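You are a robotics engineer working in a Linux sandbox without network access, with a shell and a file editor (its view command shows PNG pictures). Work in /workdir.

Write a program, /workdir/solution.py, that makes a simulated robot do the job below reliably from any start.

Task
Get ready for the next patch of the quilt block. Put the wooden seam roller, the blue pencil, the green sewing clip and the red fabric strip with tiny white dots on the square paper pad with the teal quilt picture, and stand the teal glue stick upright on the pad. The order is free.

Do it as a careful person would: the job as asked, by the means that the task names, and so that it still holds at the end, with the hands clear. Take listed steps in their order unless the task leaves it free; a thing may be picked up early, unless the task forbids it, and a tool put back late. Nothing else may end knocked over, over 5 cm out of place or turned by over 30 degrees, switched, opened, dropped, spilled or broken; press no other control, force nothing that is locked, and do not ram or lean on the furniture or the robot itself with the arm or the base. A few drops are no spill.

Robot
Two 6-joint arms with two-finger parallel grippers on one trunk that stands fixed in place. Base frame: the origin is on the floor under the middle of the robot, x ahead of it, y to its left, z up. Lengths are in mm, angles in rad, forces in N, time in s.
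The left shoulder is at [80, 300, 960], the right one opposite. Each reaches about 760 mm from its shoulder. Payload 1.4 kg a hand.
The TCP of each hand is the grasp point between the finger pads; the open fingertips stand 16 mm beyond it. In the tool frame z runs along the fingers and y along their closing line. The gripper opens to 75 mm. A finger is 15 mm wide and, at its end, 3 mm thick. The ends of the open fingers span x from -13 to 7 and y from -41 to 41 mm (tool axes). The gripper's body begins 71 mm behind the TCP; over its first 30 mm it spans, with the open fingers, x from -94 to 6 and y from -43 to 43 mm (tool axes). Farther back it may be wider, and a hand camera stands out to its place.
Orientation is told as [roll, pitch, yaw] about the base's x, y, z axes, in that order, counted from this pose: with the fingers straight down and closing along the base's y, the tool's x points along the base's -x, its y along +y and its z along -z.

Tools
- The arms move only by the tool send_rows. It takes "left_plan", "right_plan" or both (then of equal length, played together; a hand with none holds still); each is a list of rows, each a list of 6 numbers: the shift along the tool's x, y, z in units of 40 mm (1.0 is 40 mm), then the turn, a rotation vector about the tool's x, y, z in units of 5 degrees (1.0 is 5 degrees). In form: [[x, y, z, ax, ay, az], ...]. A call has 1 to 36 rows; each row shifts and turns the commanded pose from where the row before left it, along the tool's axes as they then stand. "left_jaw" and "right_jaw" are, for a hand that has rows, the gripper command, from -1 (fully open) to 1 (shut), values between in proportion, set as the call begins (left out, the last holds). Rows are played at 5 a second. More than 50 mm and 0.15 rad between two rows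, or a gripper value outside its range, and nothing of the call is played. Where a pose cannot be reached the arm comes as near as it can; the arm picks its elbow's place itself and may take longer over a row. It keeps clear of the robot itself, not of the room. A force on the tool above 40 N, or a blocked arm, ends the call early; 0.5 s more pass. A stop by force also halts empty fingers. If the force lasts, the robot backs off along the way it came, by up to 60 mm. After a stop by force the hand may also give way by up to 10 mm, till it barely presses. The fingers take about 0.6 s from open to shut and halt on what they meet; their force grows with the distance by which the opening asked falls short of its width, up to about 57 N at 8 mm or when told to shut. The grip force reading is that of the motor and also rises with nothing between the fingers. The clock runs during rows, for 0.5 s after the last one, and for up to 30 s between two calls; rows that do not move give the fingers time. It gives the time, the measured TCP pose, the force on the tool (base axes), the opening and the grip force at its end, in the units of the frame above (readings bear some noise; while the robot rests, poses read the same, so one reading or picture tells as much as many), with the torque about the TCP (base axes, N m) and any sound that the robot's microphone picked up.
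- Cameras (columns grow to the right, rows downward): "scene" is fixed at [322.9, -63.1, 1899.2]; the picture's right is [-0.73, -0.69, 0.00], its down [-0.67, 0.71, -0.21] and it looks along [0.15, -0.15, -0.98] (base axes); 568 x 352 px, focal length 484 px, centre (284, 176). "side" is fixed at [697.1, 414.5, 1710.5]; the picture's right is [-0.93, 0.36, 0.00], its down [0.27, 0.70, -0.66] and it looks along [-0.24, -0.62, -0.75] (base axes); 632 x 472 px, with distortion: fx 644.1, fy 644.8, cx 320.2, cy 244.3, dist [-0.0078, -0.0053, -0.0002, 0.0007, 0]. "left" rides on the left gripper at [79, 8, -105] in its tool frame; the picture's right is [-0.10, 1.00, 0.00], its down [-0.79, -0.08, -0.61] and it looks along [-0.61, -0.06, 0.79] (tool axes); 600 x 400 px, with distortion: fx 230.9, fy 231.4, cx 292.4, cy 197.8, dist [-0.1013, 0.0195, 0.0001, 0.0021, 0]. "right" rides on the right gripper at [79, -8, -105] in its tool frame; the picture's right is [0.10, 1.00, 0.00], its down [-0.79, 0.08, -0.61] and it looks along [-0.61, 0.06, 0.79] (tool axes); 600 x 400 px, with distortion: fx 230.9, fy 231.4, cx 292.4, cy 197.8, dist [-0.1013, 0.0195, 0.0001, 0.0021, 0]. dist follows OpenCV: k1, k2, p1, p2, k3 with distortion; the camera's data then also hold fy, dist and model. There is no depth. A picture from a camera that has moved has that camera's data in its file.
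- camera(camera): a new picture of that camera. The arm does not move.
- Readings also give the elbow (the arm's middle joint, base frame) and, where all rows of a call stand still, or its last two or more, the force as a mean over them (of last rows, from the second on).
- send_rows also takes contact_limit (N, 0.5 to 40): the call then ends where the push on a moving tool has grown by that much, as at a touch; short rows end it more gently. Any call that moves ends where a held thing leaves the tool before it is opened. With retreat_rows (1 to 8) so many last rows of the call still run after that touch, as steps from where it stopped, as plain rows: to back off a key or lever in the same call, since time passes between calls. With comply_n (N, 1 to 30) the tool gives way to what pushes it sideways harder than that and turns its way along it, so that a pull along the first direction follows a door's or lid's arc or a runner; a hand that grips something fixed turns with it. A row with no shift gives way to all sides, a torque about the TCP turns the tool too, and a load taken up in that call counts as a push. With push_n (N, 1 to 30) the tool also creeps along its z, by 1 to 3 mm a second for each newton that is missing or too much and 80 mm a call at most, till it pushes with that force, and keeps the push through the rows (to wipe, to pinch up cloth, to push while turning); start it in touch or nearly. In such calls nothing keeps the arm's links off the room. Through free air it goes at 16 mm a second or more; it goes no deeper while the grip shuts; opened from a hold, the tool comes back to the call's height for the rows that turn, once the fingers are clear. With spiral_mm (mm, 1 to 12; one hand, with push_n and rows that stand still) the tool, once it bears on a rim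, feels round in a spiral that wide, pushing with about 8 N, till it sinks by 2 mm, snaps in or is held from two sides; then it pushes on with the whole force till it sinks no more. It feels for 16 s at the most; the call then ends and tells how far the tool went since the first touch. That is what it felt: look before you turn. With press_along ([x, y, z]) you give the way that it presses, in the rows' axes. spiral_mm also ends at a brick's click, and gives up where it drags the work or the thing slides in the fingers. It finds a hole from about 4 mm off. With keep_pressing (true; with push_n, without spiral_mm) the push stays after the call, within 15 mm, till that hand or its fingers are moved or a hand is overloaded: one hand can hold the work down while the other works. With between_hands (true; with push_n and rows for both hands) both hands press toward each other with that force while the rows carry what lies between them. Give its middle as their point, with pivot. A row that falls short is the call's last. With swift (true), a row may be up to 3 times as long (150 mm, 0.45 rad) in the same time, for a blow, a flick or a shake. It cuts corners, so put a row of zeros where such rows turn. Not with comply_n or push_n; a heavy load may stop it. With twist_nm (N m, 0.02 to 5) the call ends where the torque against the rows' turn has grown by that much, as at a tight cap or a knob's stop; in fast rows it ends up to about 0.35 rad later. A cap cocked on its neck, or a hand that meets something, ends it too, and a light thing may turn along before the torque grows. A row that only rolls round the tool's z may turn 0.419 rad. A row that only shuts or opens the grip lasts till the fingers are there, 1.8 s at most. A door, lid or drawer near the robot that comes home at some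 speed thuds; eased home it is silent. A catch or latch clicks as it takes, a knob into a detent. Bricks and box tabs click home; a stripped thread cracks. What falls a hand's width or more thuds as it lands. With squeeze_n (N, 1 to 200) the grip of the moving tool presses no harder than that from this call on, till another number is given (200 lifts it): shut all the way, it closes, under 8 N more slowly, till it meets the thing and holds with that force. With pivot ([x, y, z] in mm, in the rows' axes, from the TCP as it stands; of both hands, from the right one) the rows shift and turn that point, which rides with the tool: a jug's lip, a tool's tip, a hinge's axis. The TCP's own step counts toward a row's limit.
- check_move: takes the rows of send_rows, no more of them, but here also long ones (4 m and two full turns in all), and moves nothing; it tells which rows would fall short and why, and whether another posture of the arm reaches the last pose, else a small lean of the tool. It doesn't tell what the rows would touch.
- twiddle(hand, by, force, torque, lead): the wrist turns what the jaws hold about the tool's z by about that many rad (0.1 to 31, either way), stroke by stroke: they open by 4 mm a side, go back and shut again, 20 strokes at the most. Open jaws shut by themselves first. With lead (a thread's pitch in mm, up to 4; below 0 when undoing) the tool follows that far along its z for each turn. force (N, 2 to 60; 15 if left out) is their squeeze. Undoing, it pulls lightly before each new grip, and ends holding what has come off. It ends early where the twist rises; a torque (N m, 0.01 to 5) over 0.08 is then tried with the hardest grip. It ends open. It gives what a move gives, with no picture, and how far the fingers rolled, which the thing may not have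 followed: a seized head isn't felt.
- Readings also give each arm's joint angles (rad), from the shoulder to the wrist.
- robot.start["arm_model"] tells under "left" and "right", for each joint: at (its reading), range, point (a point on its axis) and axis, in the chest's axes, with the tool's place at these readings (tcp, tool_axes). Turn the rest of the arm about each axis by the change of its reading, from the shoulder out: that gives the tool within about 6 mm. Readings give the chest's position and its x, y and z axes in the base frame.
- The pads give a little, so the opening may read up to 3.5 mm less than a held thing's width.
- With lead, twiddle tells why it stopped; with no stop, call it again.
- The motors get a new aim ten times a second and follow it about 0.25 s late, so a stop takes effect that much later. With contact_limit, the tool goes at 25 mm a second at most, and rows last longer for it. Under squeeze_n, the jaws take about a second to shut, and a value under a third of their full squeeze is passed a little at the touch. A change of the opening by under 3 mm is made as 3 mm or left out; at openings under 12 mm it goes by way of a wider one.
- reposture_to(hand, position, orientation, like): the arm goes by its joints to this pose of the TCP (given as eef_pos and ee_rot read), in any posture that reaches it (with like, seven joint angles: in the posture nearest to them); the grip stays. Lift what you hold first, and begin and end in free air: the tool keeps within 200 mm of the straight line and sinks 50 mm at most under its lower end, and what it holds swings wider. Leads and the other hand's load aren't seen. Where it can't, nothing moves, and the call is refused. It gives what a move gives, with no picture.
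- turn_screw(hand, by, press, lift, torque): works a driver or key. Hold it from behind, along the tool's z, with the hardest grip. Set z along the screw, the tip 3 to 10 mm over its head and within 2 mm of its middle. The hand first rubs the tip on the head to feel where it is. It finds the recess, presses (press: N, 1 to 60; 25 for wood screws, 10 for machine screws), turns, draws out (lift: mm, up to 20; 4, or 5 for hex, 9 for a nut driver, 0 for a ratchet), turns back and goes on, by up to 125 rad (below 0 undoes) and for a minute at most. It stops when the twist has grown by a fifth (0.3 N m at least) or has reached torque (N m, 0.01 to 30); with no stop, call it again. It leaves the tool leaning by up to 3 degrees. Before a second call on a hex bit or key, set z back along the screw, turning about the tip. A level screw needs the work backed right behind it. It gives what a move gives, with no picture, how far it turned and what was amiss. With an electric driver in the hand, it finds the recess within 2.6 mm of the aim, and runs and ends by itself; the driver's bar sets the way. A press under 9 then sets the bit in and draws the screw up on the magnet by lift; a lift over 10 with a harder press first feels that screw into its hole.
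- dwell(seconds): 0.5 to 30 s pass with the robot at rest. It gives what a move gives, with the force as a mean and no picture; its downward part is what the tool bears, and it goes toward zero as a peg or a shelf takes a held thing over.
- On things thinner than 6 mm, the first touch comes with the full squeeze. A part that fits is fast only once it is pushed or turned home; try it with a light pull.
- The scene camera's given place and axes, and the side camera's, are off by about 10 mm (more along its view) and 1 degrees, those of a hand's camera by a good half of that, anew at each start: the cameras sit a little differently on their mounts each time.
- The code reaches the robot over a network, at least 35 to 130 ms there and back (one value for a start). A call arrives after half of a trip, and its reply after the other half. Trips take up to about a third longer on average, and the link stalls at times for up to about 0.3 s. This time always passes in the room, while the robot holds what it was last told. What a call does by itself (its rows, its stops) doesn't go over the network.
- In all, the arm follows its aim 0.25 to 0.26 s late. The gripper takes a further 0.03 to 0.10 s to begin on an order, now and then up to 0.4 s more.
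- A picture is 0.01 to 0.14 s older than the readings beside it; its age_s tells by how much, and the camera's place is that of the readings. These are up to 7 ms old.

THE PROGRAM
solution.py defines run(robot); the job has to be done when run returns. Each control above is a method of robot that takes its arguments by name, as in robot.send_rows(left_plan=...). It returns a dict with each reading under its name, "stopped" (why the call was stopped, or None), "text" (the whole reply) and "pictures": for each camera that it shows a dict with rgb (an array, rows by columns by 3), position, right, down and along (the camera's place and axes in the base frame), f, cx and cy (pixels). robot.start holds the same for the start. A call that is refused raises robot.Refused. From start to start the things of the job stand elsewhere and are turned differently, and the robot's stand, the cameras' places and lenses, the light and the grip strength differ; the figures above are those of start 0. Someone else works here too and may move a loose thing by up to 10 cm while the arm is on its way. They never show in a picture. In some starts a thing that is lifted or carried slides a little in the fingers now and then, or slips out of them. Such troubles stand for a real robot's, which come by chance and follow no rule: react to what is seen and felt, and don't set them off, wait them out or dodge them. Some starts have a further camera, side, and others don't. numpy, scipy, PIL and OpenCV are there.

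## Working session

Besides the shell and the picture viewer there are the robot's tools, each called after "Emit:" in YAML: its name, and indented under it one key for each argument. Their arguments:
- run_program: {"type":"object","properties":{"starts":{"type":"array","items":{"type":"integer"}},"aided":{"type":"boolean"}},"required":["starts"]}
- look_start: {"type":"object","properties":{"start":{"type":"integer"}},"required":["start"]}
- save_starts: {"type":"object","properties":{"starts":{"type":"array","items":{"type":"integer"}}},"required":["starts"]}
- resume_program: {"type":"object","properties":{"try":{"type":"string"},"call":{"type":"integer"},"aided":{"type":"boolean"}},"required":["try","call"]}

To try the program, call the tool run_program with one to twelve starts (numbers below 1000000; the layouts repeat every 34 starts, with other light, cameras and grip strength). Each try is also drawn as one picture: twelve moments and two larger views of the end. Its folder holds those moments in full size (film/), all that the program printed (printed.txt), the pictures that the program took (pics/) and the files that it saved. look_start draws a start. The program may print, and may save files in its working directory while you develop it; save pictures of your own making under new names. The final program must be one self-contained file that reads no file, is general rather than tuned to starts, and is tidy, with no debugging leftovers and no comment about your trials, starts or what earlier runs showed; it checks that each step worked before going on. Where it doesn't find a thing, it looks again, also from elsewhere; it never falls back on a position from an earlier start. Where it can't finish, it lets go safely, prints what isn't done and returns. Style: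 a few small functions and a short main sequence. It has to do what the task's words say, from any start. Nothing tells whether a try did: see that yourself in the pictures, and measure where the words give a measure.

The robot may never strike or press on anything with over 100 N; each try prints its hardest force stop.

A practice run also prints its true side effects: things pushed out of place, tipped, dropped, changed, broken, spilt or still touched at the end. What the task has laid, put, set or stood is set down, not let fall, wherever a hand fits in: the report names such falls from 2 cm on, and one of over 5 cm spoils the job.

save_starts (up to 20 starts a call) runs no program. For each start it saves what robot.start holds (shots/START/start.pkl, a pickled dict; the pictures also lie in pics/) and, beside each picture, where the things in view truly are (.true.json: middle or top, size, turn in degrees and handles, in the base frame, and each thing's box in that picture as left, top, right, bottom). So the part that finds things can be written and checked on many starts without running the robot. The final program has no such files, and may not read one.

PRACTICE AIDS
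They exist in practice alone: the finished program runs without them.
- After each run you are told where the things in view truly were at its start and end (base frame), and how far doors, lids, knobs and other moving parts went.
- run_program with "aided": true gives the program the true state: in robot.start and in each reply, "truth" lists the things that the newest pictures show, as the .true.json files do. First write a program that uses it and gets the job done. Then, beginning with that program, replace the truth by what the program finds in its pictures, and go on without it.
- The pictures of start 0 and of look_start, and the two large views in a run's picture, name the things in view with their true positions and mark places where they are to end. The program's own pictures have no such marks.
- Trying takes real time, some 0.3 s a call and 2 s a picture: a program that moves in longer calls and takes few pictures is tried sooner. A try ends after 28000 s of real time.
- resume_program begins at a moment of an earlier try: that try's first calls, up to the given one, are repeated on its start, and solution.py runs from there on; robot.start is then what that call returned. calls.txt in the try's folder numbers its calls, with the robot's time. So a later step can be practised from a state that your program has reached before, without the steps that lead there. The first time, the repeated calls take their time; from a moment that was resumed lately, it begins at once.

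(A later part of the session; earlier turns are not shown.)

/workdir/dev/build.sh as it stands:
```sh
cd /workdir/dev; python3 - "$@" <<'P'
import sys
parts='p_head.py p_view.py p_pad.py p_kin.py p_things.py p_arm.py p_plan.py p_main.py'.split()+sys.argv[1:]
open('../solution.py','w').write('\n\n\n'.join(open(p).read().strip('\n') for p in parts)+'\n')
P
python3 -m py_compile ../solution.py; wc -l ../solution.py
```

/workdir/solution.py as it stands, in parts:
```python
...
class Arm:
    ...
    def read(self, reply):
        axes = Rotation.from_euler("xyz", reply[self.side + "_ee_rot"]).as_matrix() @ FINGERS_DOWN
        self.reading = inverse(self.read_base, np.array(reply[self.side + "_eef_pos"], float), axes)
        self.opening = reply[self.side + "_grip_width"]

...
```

```bash
cd /workdir/runs; for s in 71 74 77 79 81; do echo == $s; grep -E "LAY|shift|pick w|touch err|PAD MOVED" 023_start$s/dbg.txt | cut -c1-90 | awk '/LAY/{n=4;print;next} n>0{n--;next} {print}' | sed -E 's/lag.*//; s/  +/ /g' | tr '\n' ';' | sed 's/;[ 0-9.]*LAY/\nLAY/g'; echo; done
```

```text
== 71
 101.2 LAY BESIDE sewing clip axis from edge 10.4; 153.7 PAD MOVED [3.1 3.1] -0.4374703331317749; 164.2 shift 5; 170.7 touch err [ 1.3 -0.8 7.6] ; 172.7 pick w 10.9 57.9 [ 3.5 -0. 7. ]; 183.9 touch err [ 0.3 -0.1 -0.4] ; 198.3 PAD MOVED [-2.9 -2.8] 0.2521102717747915
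LAY BESIDE pencil axis from edge 9.0;
== 74
 96.0 LAY BESIDE sewing clip axis from edge 12.2; 147.4 PAD MOVED [-3. 3.3] -0.19408399932691014; 160.4 shift 2; 165.3 touch err [ 0.4 -1.1 4.1] ; 167.7 pick w 10.8 59.1 [1.7 0. 3.5]; 183.1 touch err [ 0.4 0. -1.6] 
LAY BESIDE pencil axis from edge 11.6; 247.2 PAD MOVED [-2.5 2.5] -0.2124834290288081; 262.2 shift 1; 270.4 touch err [ 1.7 -1.2 3.7] ; 272.4 pick w 6.0 59.3 [2.1 0. 2.9]; 293.4 touch err [ 0.8 -0.3 -2.7] ;
== 77
 89.5 LAY BESIDE sewing clip axis from edge 7.4; 133.5 PAD MOVED [1. 8.8] 0.04257256678727322; 146.6 shift 6; 153.3 touch err [1. 0.2 2.8] ; 155.2 pick w 11.5 56.9 [2.4 0. 1.6]; 168.8 touch err [-0.5 -0.3 -1.2] 
LAY BESIDE pencil axis from edge 9.1; 237.9 shift 9; 242.3 touch err [ 0.6 -0.5 6.8] ; 244.2 pick w 0.0 41.5 None; 256.7 PAD MOVED [0.2 3.1] -0.481060281120677; 265.8 shift 10; 270.4 touch err [-1.1 -0.4 6.8] ; 272.4 pick w 0.0 43.5 None; 284.7 PAD MOVED [1.7 6.2] -0.36652088977768504; 293.5 shift 0; 298.1 touch err [1.6 0.1 0.5] ; 300.1 pick w 5.3 56.4 [ 2.1 -0. -0.1]; 313.4 touch err [ 0.1 -1. 1. ] ; 326.7 PAD MOVED [1.7 1.3] 0.009357996148837871;
== 79
 93.7 LAY BESIDE sewing clip axis from edge 9.8; 149.6 shift 11; 156.6 touch err [2.2 1.5 7.2] ; 158.6 pick w 11.0 54.1 [6.4 0. 5.7]; 173.1 touch err [2.3 0.7 1.6] ; 187.7 PAD MOVED [ 0.2 -6.2] 0.7837905551895097
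LAY BESIDE pencil axis from edge 8.8; 239.4 PAD MOVED [0.9 9.4] -0.31513040621506067; 258.0 shift 0; 262.8 touch err [0.1 0.2 0.7] ; 265.0 pick w 6.0 54.4 [ 1.3 -0. 0.1]; 280.3 touch err [-0.3 0.9 1.8] ;
== 81
 98.4 LAY BESIDE sewing clip axis from edge 8.0; 144.9 PAD MOVED [1. 7.] -0.2154748462720188; 157.6 shift 9; 165.5 touch err [-0.2 0.4 2. ] ; 167.5 pick w 11.3 58.9 [0.9 0. 1.3]; 178.3 touch err [1.1 0.4 0.1] 
LAY BESIDE pencil axis from edge 6.1; 239.7 PAD MOVED [0.5 4.3] -0.018695577020712534; 251.8 shift 12; 259.5 touch err [-0.6 -1. 1.9] ; 261.5 pick w 5.2 58.0 [1.3 0. 1.6]; 274.6 touch err [ 0.2 -0. 0.7] ;
```

```bash
cd /workdir/dev; sh build.sh; cp ../solution.py final_v1.py; awk 'length>120' ../solution.py | wc -l; grep -n -i -E "truth|open\(|pickle|dbg|DEV|start [0-9]|trial" ../solution.py; python3 - <<'P'
import ast,re,collections
s=open('../solution.py').read()
w=collections.Counter(re.findall(r'[A-Za-z_]\w*',s))
t=ast.parse(s)
names=[n.name for n in ast.walk(t) if isinstance(n,(ast.FunctionDef,ast.ClassDef))]+[n.id for n in ast.walk(t) if isinstance(n,ast.Name) and isinstance(n.ctx,ast.Store)]
print([n for n in set(names) if w[n]<2])
print(max((n.end_lineno-n.lineno,n.name) for n in ast.walk(t) if isinstance(n,ast.FunctionDef)))
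P
```

```text
1170 ../solution.py
0
[]
(21, 'fit_errors')
```

Emit:
run_program:
  starts: [20,21,22,23,24,25,26]

```text
start 20: the program ran to its end; ended at 405 s after 186 calls; force stops 0; side effects: none; picture: runs/024_start20/film.png
truly, at the start (base frame, mm): dotted fabric strip middle [539.0, 74.0, 902.0], its own corners [[490.0, 98.0, 900.0], [496.0, 62.0, 900.0], [588.0, 52.0, 900.0], [582.0, 89.0, 900.0]], 100% lying open; foundation paper pad middle [372.0, 246.0, 903.0], turned -88.0 degrees; seam roller middle [428.0, 536.0, 911.0], turned -91.0 degrees; pencil middle [442.0, -94.0, 904.0], turned 0.0 degrees; sewing clip middle [354.0, 121.0, 904.0], turned -36.0 degrees; glue stick middle [610.0, 220.0, 942.0], turned -90.0 degrees; seam roller wheel middle [426.0, 474.0, 915.0], turned to 9.5 degrees (shut 0.0, open 360.0); spare bobbin middle [628.0, -387.0, 912.0], turned -90.0 degrees; wound bobbin middle [628.0, -423.0, 912.0], turned -90.0 degrees; green clip jaw middle [355.0, 120.0, 908.0], turned to -0.0 degrees (shut 0.0, open 36.0); wound bobbin middle [668.0, -387.0, 912.0], turned -90.0 degrees; bobbin tray middle [670.0, -405.0, 908.0], turned -90.0 degrees; spare bobbin middle [668.0, -423.0, 912.0], turned -90.0 degrees; wound bobbin middle [708.0, -387.0, 912.0], turned -90.0 degrees; seam allowance ruler middle [673.0, -95.0, 904.0], turned -4.0 degrees; glue stick cap middle [610.0, 220.0, 982.0], turned -90.0 degrees
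truly, at the end (base frame, mm): dotted fabric strip middle [385.0, 306.0, 910.0], its own corners [[338.0, 318.0, 907.0], [346.0, 285.0, 907.0], [435.0, 297.0, 907.0], [420.0, 331.0, 907.0]], 100% lying open; foundation paper pad middle [363.0, 238.0, 903.0], turned -88.0 degrees; seam roller middle [402.0, 207.0, 918.0], turned 141.0 degrees; pencil middle [326.0, 232.0, 911.0], turned 101.0 degrees; sewing clip middle [310.0, 175.0, 911.0], turned -13.0 degrees; glue stick middle [420.0, 266.0, 947.0], turned -28.0 degrees; glue stick cap middle [420.0, 266.0, 987.0], turned -28.0 degrees; seam roller wheel middle [354.0, 246.0, 922.0], turned to 10.5 degrees (shut 0.0, open 360.0); iron cord middle [619.0, 715.0, 921.0]; green clip jaw middle [311.0, 174.0, 915.0], turned to -0.0 degrees (shut 0.0, open 36.0); wound bobbin middle [628.0, -423.0, 912.0], turned -90.0 degrees; spare bobbin middle [628.0, -387.0, 912.0], turned -90.0 degrees
truly, parts that move: seam roller wheel turns from 0 (shut) to 360 (open) degrees: 9.5 at the start, 9.5 to 10.5 on the way, 10.5 at the end; green clip jaw turns from 0 (shut) to 36 (open) degrees: -0 at the start, -0 to -0 on the way, -0 at the end; iron heat dial turns from 0 (shut) to 210 (open) degrees: 0 at the start, 0 to 0 on the way, 0 at the end; sewing machine power switch turns from -14 (shut) to 14 (open) degrees: 14 at the start, 14 to 14 on the way, 14 at the end; speed slider slides from 0 (shut) to 40 (open) mm: 0 at the start, 0 to 0 on the way, 0 at the end; stitch length dial turns from -60 (shut) to 60 (open) degrees: -60 at the start, -60 to -60 on the way, -60 at the end; iron steam button slides from 0 (shut) to 4 (open) mm: -0 at the start, -0 to -0 on the way, -0 at the end; thread tension dial turns from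 -90 (shut) to 90 (open) degrees: -0 at the start, -0 to -0 on the way, -0 at the end
All five things are on the pad.

start 21: the program ran to its end; ended at 377 s after 179 calls; force stops 0; side effects: none; picture: runs/024_start21/film.png
truly, at the start (base frame, mm): dotted fabric strip middle [539.0, -226.0, 902.0], its own corners [[490.0, -202.0, 900.0], [496.0, -238.0, 900.0], [588.0, -248.0, 900.0], [582.0, -211.0, 900.0]], 100% lying open; foundation paper pad middle [398.0, -59.0, 903.0], turned -90.0 degrees; seam roller middle [479.0, 154.0, 911.0], turned 110.0 degrees; pencil middle [445.0, -334.0, 904.0], turned 17.0 degrees; sewing clip middle [335.0, -176.0, 904.0], turned 13.0 degrees; glue stick middle [610.0, -80.0, 942.0], turned -90.0 degrees; seam roller wheel middle [459.0, 212.0, 915.0], turned to 9.5 degrees (shut 0.0, open 360.0); green clip jaw middle [336.0, -176.0, 908.0], turned to -0.0 degrees (shut 0.0, open 36.0); iron cord middle [619.0, 415.0, 921.0]
truly, at the end (base frame, mm): dotted fabric strip middle [422.0, -4.0, 910.0], its own corners [[373.0, -13.0, 907.0], [394.0, -34.0, 907.0], [471.0, -1.0, 907.0], [452.0, 27.0, 908.0]], 99% lying open; foundation paper pad middle [396.0, -55.0, 903.0], turned -90.0 degrees; seam roller middle [401.0, -108.0, 918.0], turned 165.0 degrees; pencil middle [391.0, -60.0, 911.0], turned -16.0 degrees; sewing clip middle [344.0, -8.0, 911.0], turned 44.0 degrees; glue stick middle [444.0, -48.0, 947.0], turned -32.0 degrees; iron cord middle [619.0, 415.0, 921.0]; spare bobbin middle [628.0, -687.0, 912.0], turned -90.0 degrees; wound bobbin middle [628.0, -723.0, 912.0], turned -90.0 degrees
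truly, parts that move: seam roller wheel turns from 0 (shut) to 360 (open) degrees: 9.5 at the start, 2.3 to 9.5 on the way, 2.3 at the end; green clip jaw turns from 0 (shut) to 36 (open) degrees: -0 at the start, -0 to -0 on the way, -0 at the end; iron heat dial turns from 0 (shut) to 210 (open) degrees: 0 at the start, 0 to 0 on the way, 0 at the end; thread tension dial turns from -90 (shut) to 90 (open) degrees: -0 at the start, -0 to -0 on the way, -0 at the end; thread take-up lever turns from 0 (shut) to 48 (open) degrees: 0.2 at the start, 0.2 to 0.2 on the way, 0.2 at the end; bobbin cover slides from 0 (shut) to 45 (open) mm: 0 at the start, 0 to 0 on the way, 0 at the end; presser foot slides from 0 (shut) to 9 (open) mm: 8.9 at the start, 8.9 to 8.9 on the way, 8.9 at the end; presser foot lever turns from 0 (shut) to 50 (open) degrees: 49.4 at the start, 49.4 to 49.4 on the way, 49.4 at the end
All five things are on the pad.

start 22: the program ran to its end; ended at 401 s after 185 calls; force stops 0; side effects: none; picture: runs/024_start22/film.png
truly, at the start (base frame, mm): dotted fabric strip middle [539.0, -126.0, 902.0], its own corners [[490.0, -102.0, 900.0], [496.0, -138.0, 900.0], [588.0, -148.0, 900.0], [582.0, -111.0, 900.0]], 100% lying open; foundation paper pad middle [367.0, 87.0, 903.0], turned -179.0 degrees; seam roller middle [474.0, 330.0, 911.0], turned -74.0 degrees; pencil middle [496.0, -288.0, 904.0], turned 160.0 degrees; sewing clip middle [376.0, -130.0, 904.0], turned 11.0 degrees; glue stick middle [610.0, 20.0, 942.0], turned -90.0 degrees; seam roller wheel middle [491.0, 270.0, 915.0], turned to 9.5 degrees (shut 0.0, open 360.0); green clip jaw middle [377.0, -130.0, 908.0], turned to -0.0 degrees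 (shut 0.0, open 36.0); iron cord middle [619.0, 515.0, 921.0]; glue stick cap middle [610.0, 20.0, 982.0], turned -90.0 degrees; spare bobbin middle [628.0, -587.0, 912.0], turned -90.0 degrees; wound bobbin middle [628.0, -623.0, 912.0], turned -90.0 degrees
truly, at the end (base frame, mm): dotted fabric strip middle [350.0, 101.0, 911.0], its own corners [[301.0, 109.0, 907.0], [315.0, 76.0, 907.0], [403.0, 103.0, 907.0], [377.0, 131.0, 907.0]], 95% lying open; foundation paper pad middle [367.0, 85.0, 903.0], turned -179.0 degrees; seam roller middle [372.0, 24.0, 918.0], turned 1.0 degrees; pencil middle [373.0, 61.0, 911.0], turned -164.0 degrees; sewing clip middle [323.0, 146.0, 911.0], turned 121.0 degrees; glue stick middle [422.0, 129.0, 947.0], turned -149.0 degrees; iron cord middle [619.0, 515.0, 921.0]; spare bobbin middle [628.0, -587.0, 912.0], turned -90.0 degrees; wound bobbin middle [628.0, -623.0, 912.0], turned -90.0 degrees
truly, parts that move: seam roller wheel turns from 0 (shut) to 360 (open) degrees: 9.5 at the start, 9.4 to 23.1 on the way, 23.1 at the end; green clip jaw turns from 0 (shut) to 36 (open) degrees: -0 at the start, -0 to -0 on the way, -0 at the end; iron heat dial turns from 0 (shut) to 210 (open) degrees: 0 at the start, 0 to 0 on the way, 0 at the end; sewing machine power switch turns from -14 (shut) to 14 (open) degrees: 14 at the start, 14 to 14 on the way, 14 at the end; speed slider slides from 0 (shut) to 40 (open) mm: 0 at the start, 0 to 0 on the way, 0 at the end; thread tension dial turns from -90 (shut) to 90 (open) degrees: -0 at the start, -0 to -0 on the way, -0 at the end; thread take-up lever turns from 0 (shut) to 48 (open) degrees: 0.2 at the start, 0.2 to 0.2 on the way, 0.2 at the end; bobbin cover slides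 from 0 (shut) to 45 (open) mm: 0 at the start, 0 to 0 on the way, 0 at the end
All five things are on the pad.

start 23: the program ran to its end; ended at 325 s after 153 calls; force stops 0; side effects: none; picture: runs/024_start23/film.png
truly, at the start (base frame, mm): dotted fabric strip middle [539.0, -226.0, 902.0], its own corners [[490.0, -202.0, 900.0], [496.0, -238.0, 900.0], [588.0, -248.0, 900.0], [582.0, -211.0, 900.0]], 100% lying open; foundation paper pad middle [470.0, -70.0, 903.0], turned -90.0 degrees; seam roller middle [425.0, 91.0, 911.0], turned -47.0 degrees; pencil middle [466.0, -313.0, 904.0], turned 32.0 degrees; sewing clip middle [377.0, -199.0, 904.0], turned 31.0 degrees; glue stick middle [610.0, -80.0, 942.0], turned -90.0 degrees; green clip jaw middle [378.0, -198.0, 908.0], turned to -0.0 degrees (shut 0.0, open 36.0); seam roller wheel middle [467.0, 46.0, 915.0], turned to 9.5 degrees (shut 0.0, open 360.0); iron cord middle [619.0, 415.0, 921.0]
truly, at the end (base frame, mm): dotted fabric strip middle [496.0, -111.0, 909.0], its own corners [[445.0, -125.0, 907.0], [472.0, -149.0, 907.0], [546.0, -97.0, 907.0], [518.0, -73.0, 907.0]], 100% lying open; foundation paper pad middle [468.0, -67.0, 903.0], turned -91.0 degrees; seam roller middle [472.0, -11.0, 918.0], turned 0.0 degrees; pencil middle [461.0, -49.0, 911.0], turned -1.0 degrees; sewing clip middle [410.0, -122.0, 911.0], turned 44.0 degrees; glue stick middle [440.0, -80.0, 947.0], turned -91.0 degrees; spare bobbin middle [628.0, -687.0, 912.0], turned -90.0 degrees; wound bobbin middle [628.0, -723.0, 912.0], turned -90.0 degrees; iron cord middle [619.0, 415.0, 921.0]
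truly, parts that move: green clip jaw turns from 0 (shut) to 36 (open) degrees: -0 at the start, -0 to -0 on the way, -0 at the end; seam roller wheel turns from 0 (shut) to 360 (open) degrees: 9.5 at the start, 9.4 to 10.1 on the way, 10.1 at the end; iron heat dial turns from 0 (shut) to 210 (open) degrees: 0 at the start, 0 to 0 on the way, 0 at the end; iron steam button slides from 0 (shut) to 4 (open) mm: -0 at the start, -0 to -0 on the way, -0 at the end; thread tension dial turns from -90 (shut) to 90 (open) degrees: -0 at the start, -0 to -0 on the way, -0 at the end; bobbin cover slides from 0 (shut) to 45 (open) mm: 0 at the start, 0 to 0 on the way, 0 at the end; presser foot lever turns from 0 (shut) to 50 (open) degrees: 49.4 at the start, 49.4 to 49.4 on the way, 49.4 at the end; sewing machine power switch turns from -14 (shut) to 14 (open) degrees: 14 at the start, 14 to 14 on the way, 14 at the end
All five things are on the pad.

start 24: the program ran to its end; ended at 393 s after 181 calls; force stops 0; side effects: none; picture: runs/024_start24/film.png
truly, at the start (base frame, mm): dotted fabric strip middle [589.0, -276.0, 902.0], its own corners [[540.0, -252.0, 900.0], [546.0, -288.0, 900.0], [638.0, -298.0, 900.0], [632.0, -261.0, 900.0]], 100% lying open; foundation paper pad middle [447.0, -112.0, 903.0], turned -157.0 degrees; seam roller middle [488.0, 92.0, 911.0], turned 152.0 degrees; pencil middle [532.0, -434.0, 904.0], turned -79.0 degrees; sewing clip middle [449.0, -294.0, 904.0], turned 5.0 degrees; glue stick middle [660.0, -130.0, 942.0], turned -90.0 degrees; green clip jaw middle [450.0, -294.0, 908.0], turned to -0.0 degrees (shut 0.0, open 36.0); seam roller wheel middle [433.0, 121.0, 915.0], turned to 9.5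 degrees (shut 0.0, open 360.0); iron cord middle [669.0, 365.0, 921.0]; glue stick cap middle [660.0, -130.0, 982.0], turned -90.0 degrees; pale dotted fabric strip middle [733.0, -267.0, 903.0], its own corners [[680.0, -233.0, 903.0], [678.0, -270.0, 903.0], [787.0, -298.0, 903.0], [788.0, -261.0, 903.0]], 100% lying open; pale flowered fabric strip middle [735.0, -271.0, 904.0], its own corners [[678.0, -244.0, 904.0], [681.0, -281.0, 903.0], [792.0, -295.0, 903.0], [789.0, -258.0, 903.0]], 100% lying open; dark striped fabric strip middle [733.0, -351.0, 903.0], its own corners [[666.0, -317.0, 903.0], [665.0, -354.0, 903.0], [800.0, -382.0, 904.0], [801.0, -345.0, 904.0]], 100% lying open; plain fabric strip middle [736.0, -275.0, 905.0], its own corners [[678.0, -251.0, 907.0], [682.0, -286.0, 903.0], [794.0, -298.0, 903.0], [790.0, -261.0, 904.0]], 100% lying open; dark leafy fabric strip middle [734.0, -356.0, 905.0], its own corners [[668.0, -321.0, 904.0], [666.0, -357.0, 903.0], [800.0, -388.0, 903.0], [802.0, -352.0, 905.0]], 100% lying open; seam allowance ruler middle [723.0, -445.0, 904.0], turned -4.0 degrees
truly, at the end (base frame, mm): dotted fabric strip middle [431.0, -161.0, 914.0], its own corners [[429.0, -212.0, 907.0], [450.0, -197.0, 907.0], [431.0, -110.0, 908.0], [411.0, -126.0, 907.0]], 60% lying open; foundation paper pad middle [443.0, -119.0, 903.0], turned -156.0 degrees; seam roller middle [490.0, -100.0, 918.0], turned 129.0 degrees; pencil middle [390.0, -150.0, 911.0], turned 113.0 degrees; sewing clip middle [402.0, -74.0, 911.0], turned -20.0 degrees; glue stick middle [485.0, -154.0, 947.0], turned -126.0 degrees
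truly, parts that move: green clip jaw turns from 0 (shut) to 36 (open) degrees: -0 at the start, -0 to -0 on the way, -0 at the end; seam roller wheel turns from 0 (shut) to 360 (open) degrees: 9.5 at the start, -9.7 to 9.5 on the way, -9.7 at the end; iron heat dial turns from 0 (shut) to 210 (open) degrees: 0 at the start, 0 to 0 on the way, 0 at the end; thread tension dial turns from -90 (shut) to 90 (open) degrees: -0 at the start, -0 to -0 on the way, -0 at the end; thread take-up lever turns from 0 (shut) to 48 (open) degrees: 0.2 at the start, 0.2 to 0.2 on the way, 0.2 at the end; bobbin cover slides from 0 (shut) to 45 (open) mm: 0 at the start, 0 to 0 on the way, 0 at the end; presser foot slides from 0 (shut) to 9 (open) mm: 8.9 at the start, 8.9 to 8.9 on the way, 8.9 at the end; presser foot lever turns from 0 (shut) to 50 (open) degrees: 49.4 at the start, 49.4 to 49.4 on the way, 49.4 at the end
All five things are on the pad.

start 25: the program ran to its end; ended at 384 s after 176 calls; force stops 0; side effects: none; picture: runs/024_start25/film.png
truly, at the start (base frame, mm): dotted fabric strip middle [539.0, -226.0, 902.0], its own corners [[490.0, -202.0, 900.0], [496.0, -238.0, 900.0], [588.0, -248.0, 900.0], [582.0, -211.0, 900.0]], 100% lying open; foundation paper pad middle [457.0, -85.0, 903.0], turned 174.0 degrees; seam roller middle [455.0, 152.0, 911.0], turned 107.0 degrees; pencil middle [482.0, -353.0, 904.0], turned 67.0 degrees; sewing clip middle [347.0, -266.0, 904.0], turned -117.0 degrees; glue stick middle [610.0, -80.0, 942.0], turned -90.0 degrees; seam roller wheel middle [437.0, 211.0, 915.0], turned to 9.5 degrees (shut 0.0, open 360.0); green clip jaw middle [346.0, -267.0, 908.0], turned to -0.0 degrees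 (shut 0.0, open 36.0); iron cord middle [619.0, 415.0, 921.0]
truly, at the end (base frame, mm): dotted fabric strip middle [445.0, -103.0, 909.0], its own corners [[430.0, -154.0, 907.0], [464.0, -143.0, 907.0], [459.0, -52.0, 907.0], [425.0, -63.0, 908.0]], 100% lying open; foundation paper pad middle [453.0, -80.0, 903.0], turned 174.0 degrees; seam roller middle [456.0, -18.0, 918.0], turned 173.0 degrees; pencil middle [515.0, -89.0, 911.0], turned 68.0 degrees; sewing clip middle [397.0, -90.0, 911.0], turned -141.0 degrees; glue stick middle [400.0, -134.0, 947.0], turned -21.0 degrees; iron cord middle [619.0, 415.0, 921.0]; spare bobbin middle [628.0, -687.0, 912.0], turned -90.0 degrees; wound bobbin middle [628.0, -723.0, 912.0], turned -90.0 degrees
truly, parts that move: seam roller wheel turns from 0 (shut) to 360 (open) degrees: 9.5 at the start, 8.5 to 9.5 on the way, 8.6 at the end; green clip jaw turns from 0 (shut) to 36 (open) degrees: -0 at the start, -0 to -0 on the way, -0 at the end; iron heat dial turns from 0 (shut) to 210 (open) degrees: 0 at the start, 0 to 0 on the way, 0 at the end; thread tension dial turns from -90 (shut) to 90 (open) degrees: -0 at the start, -0 to -0 on the way, -0 at the end; thread take-up lever turns from 0 (shut) to 48 (open) degrees: 0.2 at the start, 0.2 to 0.2 on the way, 0.2 at the end; presser foot lever turns from 0 (shut) to 50 (open) degrees: 49.4 at the start, 49.4 to 49.4 on the way, 49.4 at the end; bobbin cover slides from 0 (shut) to 45 (open) mm: 0 at the start, 0 to 0 on the way, 0 at the end; presser foot slides from 0 (shut) to 9 (open) mm: 8.9 at the start, 8.9 to 8.9 on the way, 8.9 at the end
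All five things are on the pad.

start 26: the program ran to its end; ended at 398 s after 184 calls; force stops 0; side effects: none; picture: runs/024_start26/film.png
truly, at the start (base frame, mm): dotted fabric strip middle [539.0, -226.0, 902.0], its own corners [[490.0, -202.0, 900.0], [496.0, -238.0, 900.0], [588.0, -248.0, 900.0], [582.0, -211.0, 900.0]], 100% lying open; foundation paper pad middle [470.0, -70.0, 903.0], turned -90.0 degrees; seam roller middle [515.0, 103.0, 911.0], turned 98.0 degrees; pencil middle [482.0, -412.0, 904.0], turned 75.0 degrees; sewing clip middle [489.0, -291.0, 904.0], turned 70.0 degrees; glue stick middle [610.0, -80.0, 942.0], turned -90.0 degrees; seam roller wheel middle [506.0, 165.0, 915.0], turned to 9.5 degrees (shut 0.0, open 360.0); green clip jaw middle [489.0, -290.0, 908.0], turned to -0.0 degrees (shut 0.0, open 36.0); iron cord middle [619.0, 415.0, 921.0]
truly, at the end (base frame, mm): dotted fabric strip middle [508.0, -95.0, 914.0], its own corners [[469.0, -130.0, 907.0], [496.0, -135.0, 907.0], [545.0, -60.0, 911.0], [520.0, -57.0, 907.0]], 62% lying open; foundation paper pad middle [468.0, -63.0, 903.0], turned -90.0 degrees; seam roller middle [463.0, -5.0, 918.0], turned -178.0 degrees; pencil middle [463.0, -57.0, 911.0], turned 26.0 degrees; sewing clip middle [458.0, -95.0, 911.0], turned 44.0 degrees; glue stick middle [417.0, -114.0, 947.0], turned -115.0 degrees; iron cord middle [619.0, 415.0, 921.0]; spare bobbin middle [628.0, -687.0, 912.0], turned -90.0 degrees; wound bobbin middle [628.0, -723.0, 912.0], turned -90.0 degrees
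truly, parts that move: seam roller wheel turns from 0 (shut) to 360 (open) degrees: 9.5 at the start, 9.5 to 10.9 on the way, 10.1 at the end; green clip jaw turns from 0 (shut) to 36 (open) degrees: -0 at the start, -0 to -0 on the way, -0 at the end; iron heat dial turns from 0 (shut) to 210 (open) degrees: 0 at the start, 0 to 0 on the way, 0 at the end; thread tension dial turns from -90 (shut) to 90 (open) degrees: -0 at the start, -0 to -0 on the way, -0 at the end; thread take-up lever turns from 0 (shut) to 48 (open) degrees: 0.2 at the start, 0.2 to 0.2 on the way, 0.2 at the end; bobbin cover slides from 0 (shut) to 45 (open) mm: 0 at the start, 0 to 0 on the way, 0 at the end; presser foot slides from 0 (shut) to 9 (open) mm: 8.9 at the start, 8.9 to 8.9 on the way, 8.9 at the end; sewing machine power switch turns from -14 (shut) to 14 (open) degrees: 14 at the start, 14 to 14 on the way, 14 at the end
All five things are on the pad.
```

Emit:
run_program:
  starts: [27,28,29,30,31,32,33]

```text
start 27: the program ran to its end; ended at 411 s after 182 calls; force stops 0; side effects: none; picture: runs/025_start27/film.png
truly, at the start (base frame, mm): dotted fabric strip middle [539.0, 74.0, 902.0], its own corners [[490.0, 98.0, 900.0], [496.0, 62.0, 900.0], [588.0, 52.0, 900.0], [582.0, 89.0, 900.0]], 100% lying open; foundation paper pad middle [485.0, 222.0, 903.0], turned -176.0 degrees; seam roller middle [520.0, 403.0, 911.0], turned -79.0 degrees; pencil middle [485.0, -117.0, 904.0], turned 1.0 degrees; sewing clip middle [376.0, 73.0, 904.0], turned -117.0 degrees; glue stick middle [610.0, 220.0, 942.0], turned -90.0 degrees; seam roller wheel middle [531.0, 343.0, 915.0], turned to 9.5 degrees (shut 0.0, open 360.0); green clip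 jaw middle [375.0, 72.0, 908.0], turned to -0.0 degrees (shut 0.0, open 36.0); glue stick cap middle [610.0, 220.0, 982.0], turned -90.0 degrees; wound bobbin middle [628.0, -423.0, 912.0], turned -90.0 degrees; spare bobbin middle [628.0, -387.0, 912.0], turned -90.0 degrees
truly, at the end (base frame, mm): dotted fabric strip middle [448.0, 258.0, 910.0], its own corners [[408.0, 225.0, 907.0], [442.0, 215.0, 907.0], [484.0, 293.0, 907.0], [447.0, 300.0, 907.0]], 99% lying open; foundation paper pad middle [486.0, 224.0, 903.0], turned -176.0 degrees; seam roller middle [496.0, 163.0, 918.0], turned 6.0 degrees; pencil middle [484.0, 217.0, 911.0], turned 28.0 degrees; sewing clip middle [541.0, 216.0, 911.0], turned 34.0 degrees; glue stick middle [515.0, 282.0, 947.0], turned 1.0 degrees; glue stick cap middle [515.0, 282.0, 987.0], turned 1.0 degrees; iron cord middle [619.0, 715.0, 921.0]
truly, parts that move: seam roller wheel turns from 0 (shut) to 360 (open) degrees: 9.5 at the start, 9.5 to 89.8 on the way, 89.6 at the end; green clip jaw turns from 0 (shut) to 36 (open) degrees: -0 at the start, -0 to -0 on the way, -0 at the end; iron heat dial turns from 0 (shut) to 210 (open) degrees: 0 at the start, 0 to 0 on the way, 0 at the end; iron steam button slides from 0 (shut) to 4 (open) mm: -0 at the start, -0 to -0 on the way, -0 at the end; thread tension dial turns from -90 (shut) to 90 (open) degrees: -0 at the start, -0 to -0 on the way, -0 at the end; bobbin cover slides from 0 (shut) to 45 (open) mm: 0 at the start, 0 to 0 on the way, 0 at the end; presser foot lever turns from 0 (shut) to 50 (open) degrees: 49.4 at the start, 49.4 to 49.4 on the way, 49.4 at the end; speed slider slides from 0 (shut) to 40 (open) mm: 0 at the start, 0 to 0 on the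 way, 0 at the end
All five things are on the pad.

start 28: the program ran to its end; ended at 524 s after 229 calls; force stops 0; side effects: none; picture: runs/025_start28/film.png
truly, at the start (base frame, mm): dotted fabric strip middle [589.0, -176.0, 902.0], its own corners [[540.0, -152.0, 900.0], [546.0, -188.0, 900.0], [638.0, -198.0, 900.0], [632.0, -161.0, 900.0]], 100% lying open; foundation paper pad middle [508.0, 15.0, 903.0], turned 90.0 degrees; seam roller middle [549.0, 197.0, 911.0], turned -69.0 degrees; pencil middle [467.0, -321.0, 904.0], turned -65.0 degrees; glue stick middle [660.0, -30.0, 942.0], turned -90.0 degrees; green clip jaw middle [413.0, -204.0, 908.0], turned to -0.0 degrees (shut 0.0, open 36.0); seam roller wheel middle [571.0, 139.0, 915.0], turned to 9.5 degrees (shut 0.0, open 360.0); iron cord middle [669.0, 465.0, 921.0]; seam allowance ruler middle [723.0, -345.0, 904.0], turned -4.0 degrees; dark striped fabric strip middle [733.0, -251.0, 903.0], its own corners [[666.0, -217.0, 903.0], [665.0, -254.0, 903.0], [800.0, -282.0, 904.0], [801.0, -245.0, 904.0]], 100% lying open; dark leafy fabric strip middle [734.0, -256.0, 905.0], its own corners [[668.0, -221.0, 904.0], [666.0, -257.0, 903.0], [800.0, -288.0, 903.0], [802.0, -252.0, 905.0]], 100% lying open; pale dotted fabric strip middle [733.0, -167.0, 903.0], its own corners [[680.0, -133.0, 903.0], [678.0, -170.0, 903.0], [787.0, -198.0, 903.0], [788.0, -161.0, 903.0]], 100% lying open
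truly, at the end (base frame, mm): dotted fabric strip middle [531.0, -35.0, 915.0], its own corners [[479.0, -28.0, 907.0], [494.0, -53.0, 907.0], [581.0, -43.0, 912.0], [569.0, -20.0, 907.0]], 66% lying open; foundation paper pad middle [499.0, 12.0, 903.0], turned 90.0 degrees; seam roller middle [514.0, 43.0, 918.0], turned -14.0 degrees; pencil middle [443.0, 3.0, 911.0], turned 100.0 degrees; sewing clip middle [483.0, 11.0, 911.0], turned 75.0 degrees; glue stick middle [660.0, -30.0, 942.0], turned -90.0 degrees
truly, parts that move: green clip jaw turns from 0 (shut) to 36 (open) degrees: -0 at the start, -0 to -0 on the way, -0 at the end; seam roller wheel turns from 0 (shut) to 360 (open) degrees: 9.5 at the start, 9.5 to 20.4 on the way, 20.4 at the end; iron heat dial turns from 0 (shut) to 210 (open) degrees: 0 at the start, 0 to 0 on the way, 0 at the end; iron steam button slides from 0 (shut) to 4 (open) mm: -0 at the start, -0 to -0 on the way, -0 at the end; thread tension dial turns from -90 (shut) to 90 (open) degrees: -0 at the start, -0 to -0 on the way, -0 at the end; bobbin cover slides from 0 (shut) to 45 (open) mm: 0 at the start, 0 to 0 on the way, 0 at the end; sewing machine power switch turns from -14 (shut) to 14 (open) degrees: 14 at the start, 14 to 14 on the way, 14 at the end; iron spray button slides from 0 (shut) to 4 (open) mm: -0 at the start, -0 to -0 on the way, -0 at the end
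Not set down on the pad: glue stick

start 29: the program ran to its end; ended at 356 s after 168 calls; force stops 0; side effects: none; picture: runs/025_start29/film.png
truly, at the start (base frame, mm): dotted fabric strip middle [589.0, -376.0, 902.0], its own corners [[540.0, -352.0, 900.0], [546.0, -388.0, 900.0], [638.0, -398.0, 900.0], [632.0, -361.0, 900.0]], 100% lying open; foundation paper pad middle [475.0, -212.0, 903.0], turned -178.0 degrees; seam roller middle [516.0, 70.0, 911.0], turned -118.0 degrees; pencil middle [452.0, -391.0, 904.0], turned -48.0 degrees; sewing clip middle [539.0, -448.0, 904.0], turned 118.0 degrees; glue stick middle [660.0, -230.0, 942.0], turned -90.0 degrees; green clip jaw middle [538.0, -447.0, 908.0], turned to -0.0 degrees (shut 0.0, open 36.0); seam roller wheel middle [487.0, 15.0, 915.0], turned to 9.5 degrees (shut 0.0, open 360.0); iron cord middle [669.0, 265.0, 921.0]; glue stick cap middle [660.0, -230.0, 982.0], turned -90.0 degrees; pale dotted fabric strip middle [733.0, -367.0, 903.0], its own corners [[680.0, -333.0, 903.0], [678.0, -370.0, 903.0], [787.0, -398.0, 903.0], [788.0, -361.0, 903.0]], 100% lying open; pale flowered fabric strip middle [735.0, -371.0, 904.0], its own corners [[678.0, -344.0, 904.0], [681.0, -381.0, 903.0], [792.0, -395.0, 903.0], [789.0, -358.0, 903.0]], 100% lying open; plain fabric strip middle [736.0, -375.0, 905.0], its own corners [[678.0, -351.0, 907.0], [682.0, -386.0, 903.0], [794.0, -398.0, 903.0], [790.0, -361.0, 904.0]], 100% lying open
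truly, at the end (base frame, mm): dotted fabric strip middle [465.0, -175.0, 911.0], its own corners [[443.0, -217.0, 907.0], [478.0, -217.0, 907.0], [480.0, -125.0, 907.0], [445.0, -138.0, 907.0]], 94% lying open; foundation paper pad middle [473.0, -212.0, 903.0], turned -178.0 degrees; seam roller middle [425.0, -223.0, 918.0], turned -87.0 degrees; pencil middle [534.0, -206.0, 911.0], turned -69.0 degrees; sewing clip middle [495.0, -275.0, 911.0], turned 136.0 degrees; glue stick middle [509.0, -222.0, 947.0], turned -28.0 degrees; seam roller wheel middle [428.0, -285.0, 922.0], turned to 2.6 degrees (shut 0.0, open 360.0); green clip jaw middle [494.0, -274.0, 915.0], turned to -0.0 degrees (shut 0.0, open 36.0)
truly, parts that move: green clip jaw turns from 0 (shut) to 36 (open) degrees: -0 at the start, -0 to -0 on the way, -0 at the end; seam roller wheel turns from 0 (shut) to 360 (open) degrees: 9.5 at the start, 2.1 to 9.5 on the way, 2.6 at the end; iron heat dial turns from 0 (shut) to 210 (open) degrees: 0 at the start, 0 to 0 on the way, 0 at the end; thread tension dial turns from -90 (shut) to 90 (open) degrees: -0 at the start, -0 to -0 on the way, -0 at the end; thread take-up lever turns from 0 (shut) to 48 (open) degrees: 0.2 at the start, 0.2 to 0.2 on the way, 0.2 at the end; bobbin cover slides from 0 (shut) to 45 (open) mm: 0 at the start, 0 to 0 on the way, 0 at the end; presser foot slides from 0 (shut) to 9 (open) mm: 8.9 at the start, 8.9 to 8.9 on the way, 8.9 at the end; presser foot lever turns from 0 (shut) to 50 (open) degrees: 49.4 at the start, 49.4 to 49.4 on the way, 49.4 at the end
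All five things are on the pad.

start 30: the program ran to its end; ended at 342 s after 165 calls; force stops 0; side effects: none; picture: runs/025_start30/film.png
truly, at the start (base frame, mm): dotted fabric strip middle [539.0, -226.0, 902.0], its own corners [[490.0, -202.0, 900.0], [496.0, -238.0, 900.0], [588.0, -248.0, 900.0], [582.0, -211.0, 900.0]], 100% lying open; foundation paper pad middle [459.0, -76.0, 903.0], turned -162.0 degrees; seam roller middle [432.0, 174.0, 911.0], turned 96.0 degrees; pencil middle [499.0, -380.0, 904.0], turned 155.0 degrees; sewing clip middle [317.0, -230.0, 904.0], turned 13.0 degrees; glue stick middle [610.0, -80.0, 942.0], turned -90.0 degrees; seam roller wheel middle [425.0, 236.0, 915.0], turned to 9.5 degrees (shut 0.0, open 360.0); green clip jaw middle [318.0, -230.0, 908.0], turned to -0.0 degrees (shut 0.0, open 36.0); iron cord middle [619.0, 415.0, 921.0]
truly, at the end (base frame, mm): dotted fabric strip middle [477.0, -23.0, 909.0], its own corners [[437.0, -58.0, 907.0], [471.0, -67.0, 907.0], [517.0, 9.0, 907.0], [482.0, 21.0, 907.0]], 100% lying open; foundation paper pad middle [456.0, -70.0, 903.0], turned -161.0 degrees; seam roller middle [409.0, -89.0, 918.0], turned 108.0 degrees; pencil middle [495.0, -76.0, 911.0], turned -115.0 degrees; sewing clip middle [522.0, -115.0, 911.0], turned 19.0 degrees; glue stick middle [451.0, -95.0, 947.0], turned -100.0 degrees; iron cord middle [619.0, 415.0, 921.0]; spare bobbin middle [628.0, -687.0, 912.0], turned -90.0 degrees
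truly, parts that move: seam roller wheel turns from 0 (shut) to 360 (open) degrees: 9.5 at the start, 8.5 to 9.5 on the way, 8.6 at the end; green clip jaw turns from 0 (shut) to 36 (open) degrees: -0 at the start, -0 to 0.3 on the way, -0 at the end; iron heat dial turns from 0 (shut) to 210 (open) degrees: 0 at the start, 0 to 0 on the way, 0 at the end; iron steam button slides from 0 (shut) to 4 (open) mm: -0 at the start, -0 to -0 on the way, -0 at the end; thread tension dial turns from -90 (shut) to 90 (open) degrees: -0 at the start, -0 to -0 on the way, -0 at the end; presser foot lever turns from 0 (shut) to 50 (open) degrees: 49.4 at the start, 49.4 to 49.4 on the way, 49.4 at the end; bobbin cover slides from 0 (shut) to 45 (open) mm: 0 at the start, 0 to 0 on the way, 0 at the end; presser foot slides from 0 (shut) to 9 (open) mm: 8.9 at the start, 8.9 to 8.9 on the way, 8.9 at the end
All five things are on the pad.

start 31: the program ran to its end; ended at 381 s after 168 calls; force stops 0; side effects: none; picture: runs/025_start31/film.png
truly, at the start (base frame, mm): dotted fabric strip middle [539.0, -26.0, 902.0], its own corners [[490.0, -2.0, 900.0], [496.0, -38.0, 900.0], [588.0, -48.0, 900.0], [582.0, -11.0, 900.0]], 100% lying open; foundation paper pad middle [398.0, 167.0, 903.0], turned -164.0 degrees; seam roller middle [460.0, 436.0, 911.0], turned -109.0 degrees; pencil middle [405.0, -186.0, 904.0], turned 111.0 degrees; sewing clip middle [506.0, -102.0, 904.0], turned 46.0 degrees; glue stick middle [610.0, 120.0, 942.0], turned -90.0 degrees; seam roller wheel middle [440.0, 378.0, 915.0], turned to 9.5 degrees (shut 0.0, open 360.0); glue stick cap middle [610.0, 120.0, 982.0], turned -90.0 degrees; spare bobbin middle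 [628.0, -487.0, 912.0], turned -90.0 degrees; wound bobbin middle [628.0, -523.0, 912.0], turned -90.0 degrees; wound bobbin middle [668.0, -487.0, 912.0], turned -90.0 degrees
truly, at the end (base frame, mm): dotted fabric strip middle [421.0, 150.0, 909.0], its own corners [[379.0, 118.0, 907.0], [413.0, 106.0, 907.0], [463.0, 182.0, 907.0], [427.0, 194.0, 907.0]], 100% lying open; foundation paper pad middle [395.0, 169.0, 903.0], turned -165.0 degrees; seam roller middle [364.0, 158.0, 925.0], turned 76.0 degrees; pencil middle [391.0, 184.0, 911.0], turned -135.0 degrees; sewing clip middle [362.0, 95.0, 911.0], turned 75.0 degrees; glue stick middle [333.0, 205.0, 947.0], turned -139.0 degrees; glue stick cap middle [333.0, 205.0, 987.0], turned -139.0 degrees; iron cord middle [619.0, 615.0, 921.0]; seam roller wheel middle [378.0, 218.0, 922.0], turned to 13.5 degrees (shut 0.0, open 360.0); wound bobbin middle [628.0, -523.0, 912.0], turned -90.0 degrees; spare bobbin middle [628.0, -487.0, 912.0], turned -90.0 degrees; spare bobbin middle [668.0, -523.0, 912.0], turned -90.0 degrees
truly, parts that move: seam roller wheel turns from 0 (shut) to 360 (open) degrees: 9.5 at the start, 9.4 to 13.5 on the way, 13.5 at the end; green clip jaw turns from 0 (shut) to 36 (open) degrees: -0 at the start, -0 to -0 on the way, -0 at the end; iron heat dial turns from 0 (shut) to 210 (open) degrees: 0 at the start, 0 to 0 on the way, 0 at the end; sewing machine power switch turns from -14 (shut) to 14 (open) degrees: 14 at the start, 14 to 14 on the way, 14 at the end; speed slider slides from 0 (shut) to 40 (open) mm: 0 at the start, 0 to 0 on the way, 0 at the end; thread tension dial turns from -90 (shut) to 90 (open) degrees: -0 at the start, -0 to -0 on the way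, -0 at the end; bobbin cover slides from 0 (shut) to 45 (open) mm: 0 at the start, 0 to 0 on the way, 0 at the end
All five things are on the pad.

start 32: the program ran to its end; ended at 452 s after 205 calls; force stops 0; side effects: none; picture: runs/025_start32/film.png
truly, at the start (base frame, mm): dotted fabric strip middle [589.0, -76.0, 902.0], its own corners [[540.0, -52.0, 900.0], [546.0, -88.0, 900.0], [638.0, -98.0, 900.0], [632.0, -61.0, 900.0]], 100% lying open; foundation paper pad middle [487.0, 107.0, 903.0], turned 91.0 degrees; seam roller middle [488.0, 387.0, 911.0], turned -107.0 degrees; pencil middle [578.0, -190.0, 904.0], turned -73.0 degrees; sewing clip middle [549.0, -24.0, 904.0], turned -52.0 degrees; glue stick middle [660.0, 70.0, 942.0], turned -90.0 degrees; seam roller wheel middle [470.0, 328.0, 915.0], turned to 9.5 degrees (shut 0.0, open 360.0); green clip jaw middle [550.0, -25.0, 908.0], turned to -0.0 degrees (shut 0.0, open 36.0); seam allowance ruler middle [723.0, -245.0, 904.0], turned -4.0 degrees; glue stick cap middle [660.0, 70.0, 982.0], turned -90.0 degrees; spare bobbin middle [678.0, -537.0, 912.0], turned -90.0 degrees
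truly, at the end (base frame, mm): dotted fabric strip middle [526.0, 74.0, 914.0], its own corners [[488.0, 41.0, 907.0], [511.0, 36.0, 907.0], [565.0, 104.0, 908.0], [544.0, 112.0, 907.0]], 59% lying open; foundation paper pad middle [490.0, 108.0, 903.0], turned 91.0 degrees; seam roller middle [491.0, 158.0, 918.0], turned -163.0 degrees; pencil middle [475.0, 83.0, 911.0], turned 50.0 degrees; sewing clip middle [428.0, 82.0, 911.0], turned 23.0 degrees; glue stick middle [557.0, 143.0, 947.0], turned -119.0 degrees
truly, parts that move: seam roller wheel turns from 0 (shut) to 360 (open) degrees: 9.5 at the start, 9.2 to 10.1 on the way, 9.3 at the end; green clip jaw turns from 0 (shut) to 36 (open) degrees: -0 at the start, -0 to -0 on the way, -0 at the end; iron heat dial turns from 0 (shut) to 210 (open) degrees: 0 at the start, 0 to 0 on the way, 0 at the end; sewing machine power switch turns from -14 (shut) to 14 (open) degrees: 14 at the start, 14 to 14 on the way, 14 at the end; thread tension dial turns from -90 (shut) to 90 (open) degrees: -0 at the start, -0 to -0 on the way, -0 at the end; thread take-up lever turns from 0 (shut) to 48 (open) degrees: 0.2 at the start, 0.2 to 0.2 on the way, 0.2 at the end; bobbin cover slides from 0 (shut) to 45 (open) mm: 0 at the start, 0 to 0 on the way, 0 at the end; presser foot slides from 0 (shut) to 9 (open) mm: 8.9 at the start, 8.9 to 8.9 on the way, 8.9 at the end
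All five things are on the pad.

start 33: the program ran to its end; ended at 376 s after 164 calls; force stops 0; side effects: none; picture: runs/025_start33/film.png
truly, at the start (base frame, mm): dotted fabric strip middle [539.0, -26.0, 902.0], its own corners [[490.0, -2.0, 900.0], [496.0, -38.0, 900.0], [588.0, -48.0, 900.0], [582.0, -11.0, 900.0]], 100% lying open; foundation paper pad middle [440.0, 124.0, 903.0], turned -11.0 degrees; seam roller middle [525.0, 458.0, 911.0], turned -99.0 degrees; pencil middle [470.0, -205.0, 904.0], turned 171.0 degrees; sewing clip middle [512.0, -105.0, 904.0], turned -154.0 degrees; glue stick middle [610.0, 120.0, 942.0], turned -90.0 degrees; seam roller wheel middle [516.0, 396.0, 915.0], turned to 9.5 degrees (shut 0.0, open 360.0); glue stick cap middle [610.0, 120.0, 982.0], turned -90.0 degrees; spare bobbin middle [628.0, -487.0, 912.0], turned -90.0 degrees; wound bobbin middle [628.0, -523.0, 912.0], turned -90.0 degrees; wound bobbin middle [668.0, -487.0, 912.0], turned -90.0 degrees
truly, at the end (base frame, mm): dotted fabric strip middle [419.0, 101.0, 910.0], its own corners [[395.0, 59.0, 907.0], [431.0, 69.0, 907.0], [450.0, 133.0, 912.0], [434.0, 100.0, 908.0]], 86% lying open; foundation paper pad middle [437.0, 126.0, 903.0], turned -11.0 degrees; seam roller middle [490.0, 94.0, 918.0], turned 95.0 degrees; pencil middle [380.0, 141.0, 911.0], turned -100.0 degrees; sewing clip middle [411.0, 178.0, 911.0], turned -123.0 degrees; glue stick middle [456.0, 78.0, 947.0], turned -105.0 degrees; iron cord middle [619.0, 615.0, 921.0]; wound bobbin middle [628.0, -523.0, 912.0], turned -90.0 degrees; spare bobbin middle [628.0, -487.0, 912.0], turned -90.0 degrees
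truly, parts that move: seam roller wheel turns from 0 (shut) to 360 (open) degrees: 9.5 at the start, 8.9 to 9.6 on the way, 8.9 at the end; green clip jaw turns from 0 (shut) to 36 (open) degrees: -0 at the start, -0 to -0 on the way, -0 at the end; iron heat dial turns from 0 (shut) to 210 (open) degrees: 0 at the start, 0 to 0 on the way, 0 at the end; sewing machine power switch turns from -14 (shut) to 14 (open) degrees: 14 at the start, 14 to 14 on the way, 14 at the end; speed slider slides from 0 (shut) to 40 (open) mm: 0 at the start, 0 to 0 on the way, 0 at the end; thread tension dial turns from -90 (shut) to 90 (open) degrees: -0 at the start, -0 to -0 on the way, -0 at the end; presser foot lever turns from 0 (shut) to 50 (open) degrees: 49.4 at the start, 49.4 to 49.4 on the way, 49.4 at the end; bobbin cover slides from 0 (shut) to 45 (open) mm: 0 at the start, 0 to 0 on the way, 0 at the end
All five things are on the pad.
```

```bash
ls /workdir/runs/024_start20 /workdir/runs/024_start20/film; ls /workdir/runs/024_start20/pics | tail -8; tail -5 /workdir/runs/024_start20/calls.txt | cut -c1-200
```

```text
/workdir/runs/024_start20:
calls.txt
film
film.png
pics
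printed.txt
solution.py

/workdir/runs/024_start20/film:
00_0s.png
01_23s.png
02_53s.png
03_86s.png
04_113s.png
05_140s.png
06_166s.png
07_213s.png
08_262s.png
09_321s.png
10_372s.png
11_405s.png
209_left.json
209_left.png
211_scene.json
211_scene.png
212_scene.json
212_scene.png
214_left.json
214_left.png
182 396.4 s camera
183 396.7 s camera
184 400.8 s send_rows
185 400.9 s camera
186 404.8 s send_rows
```

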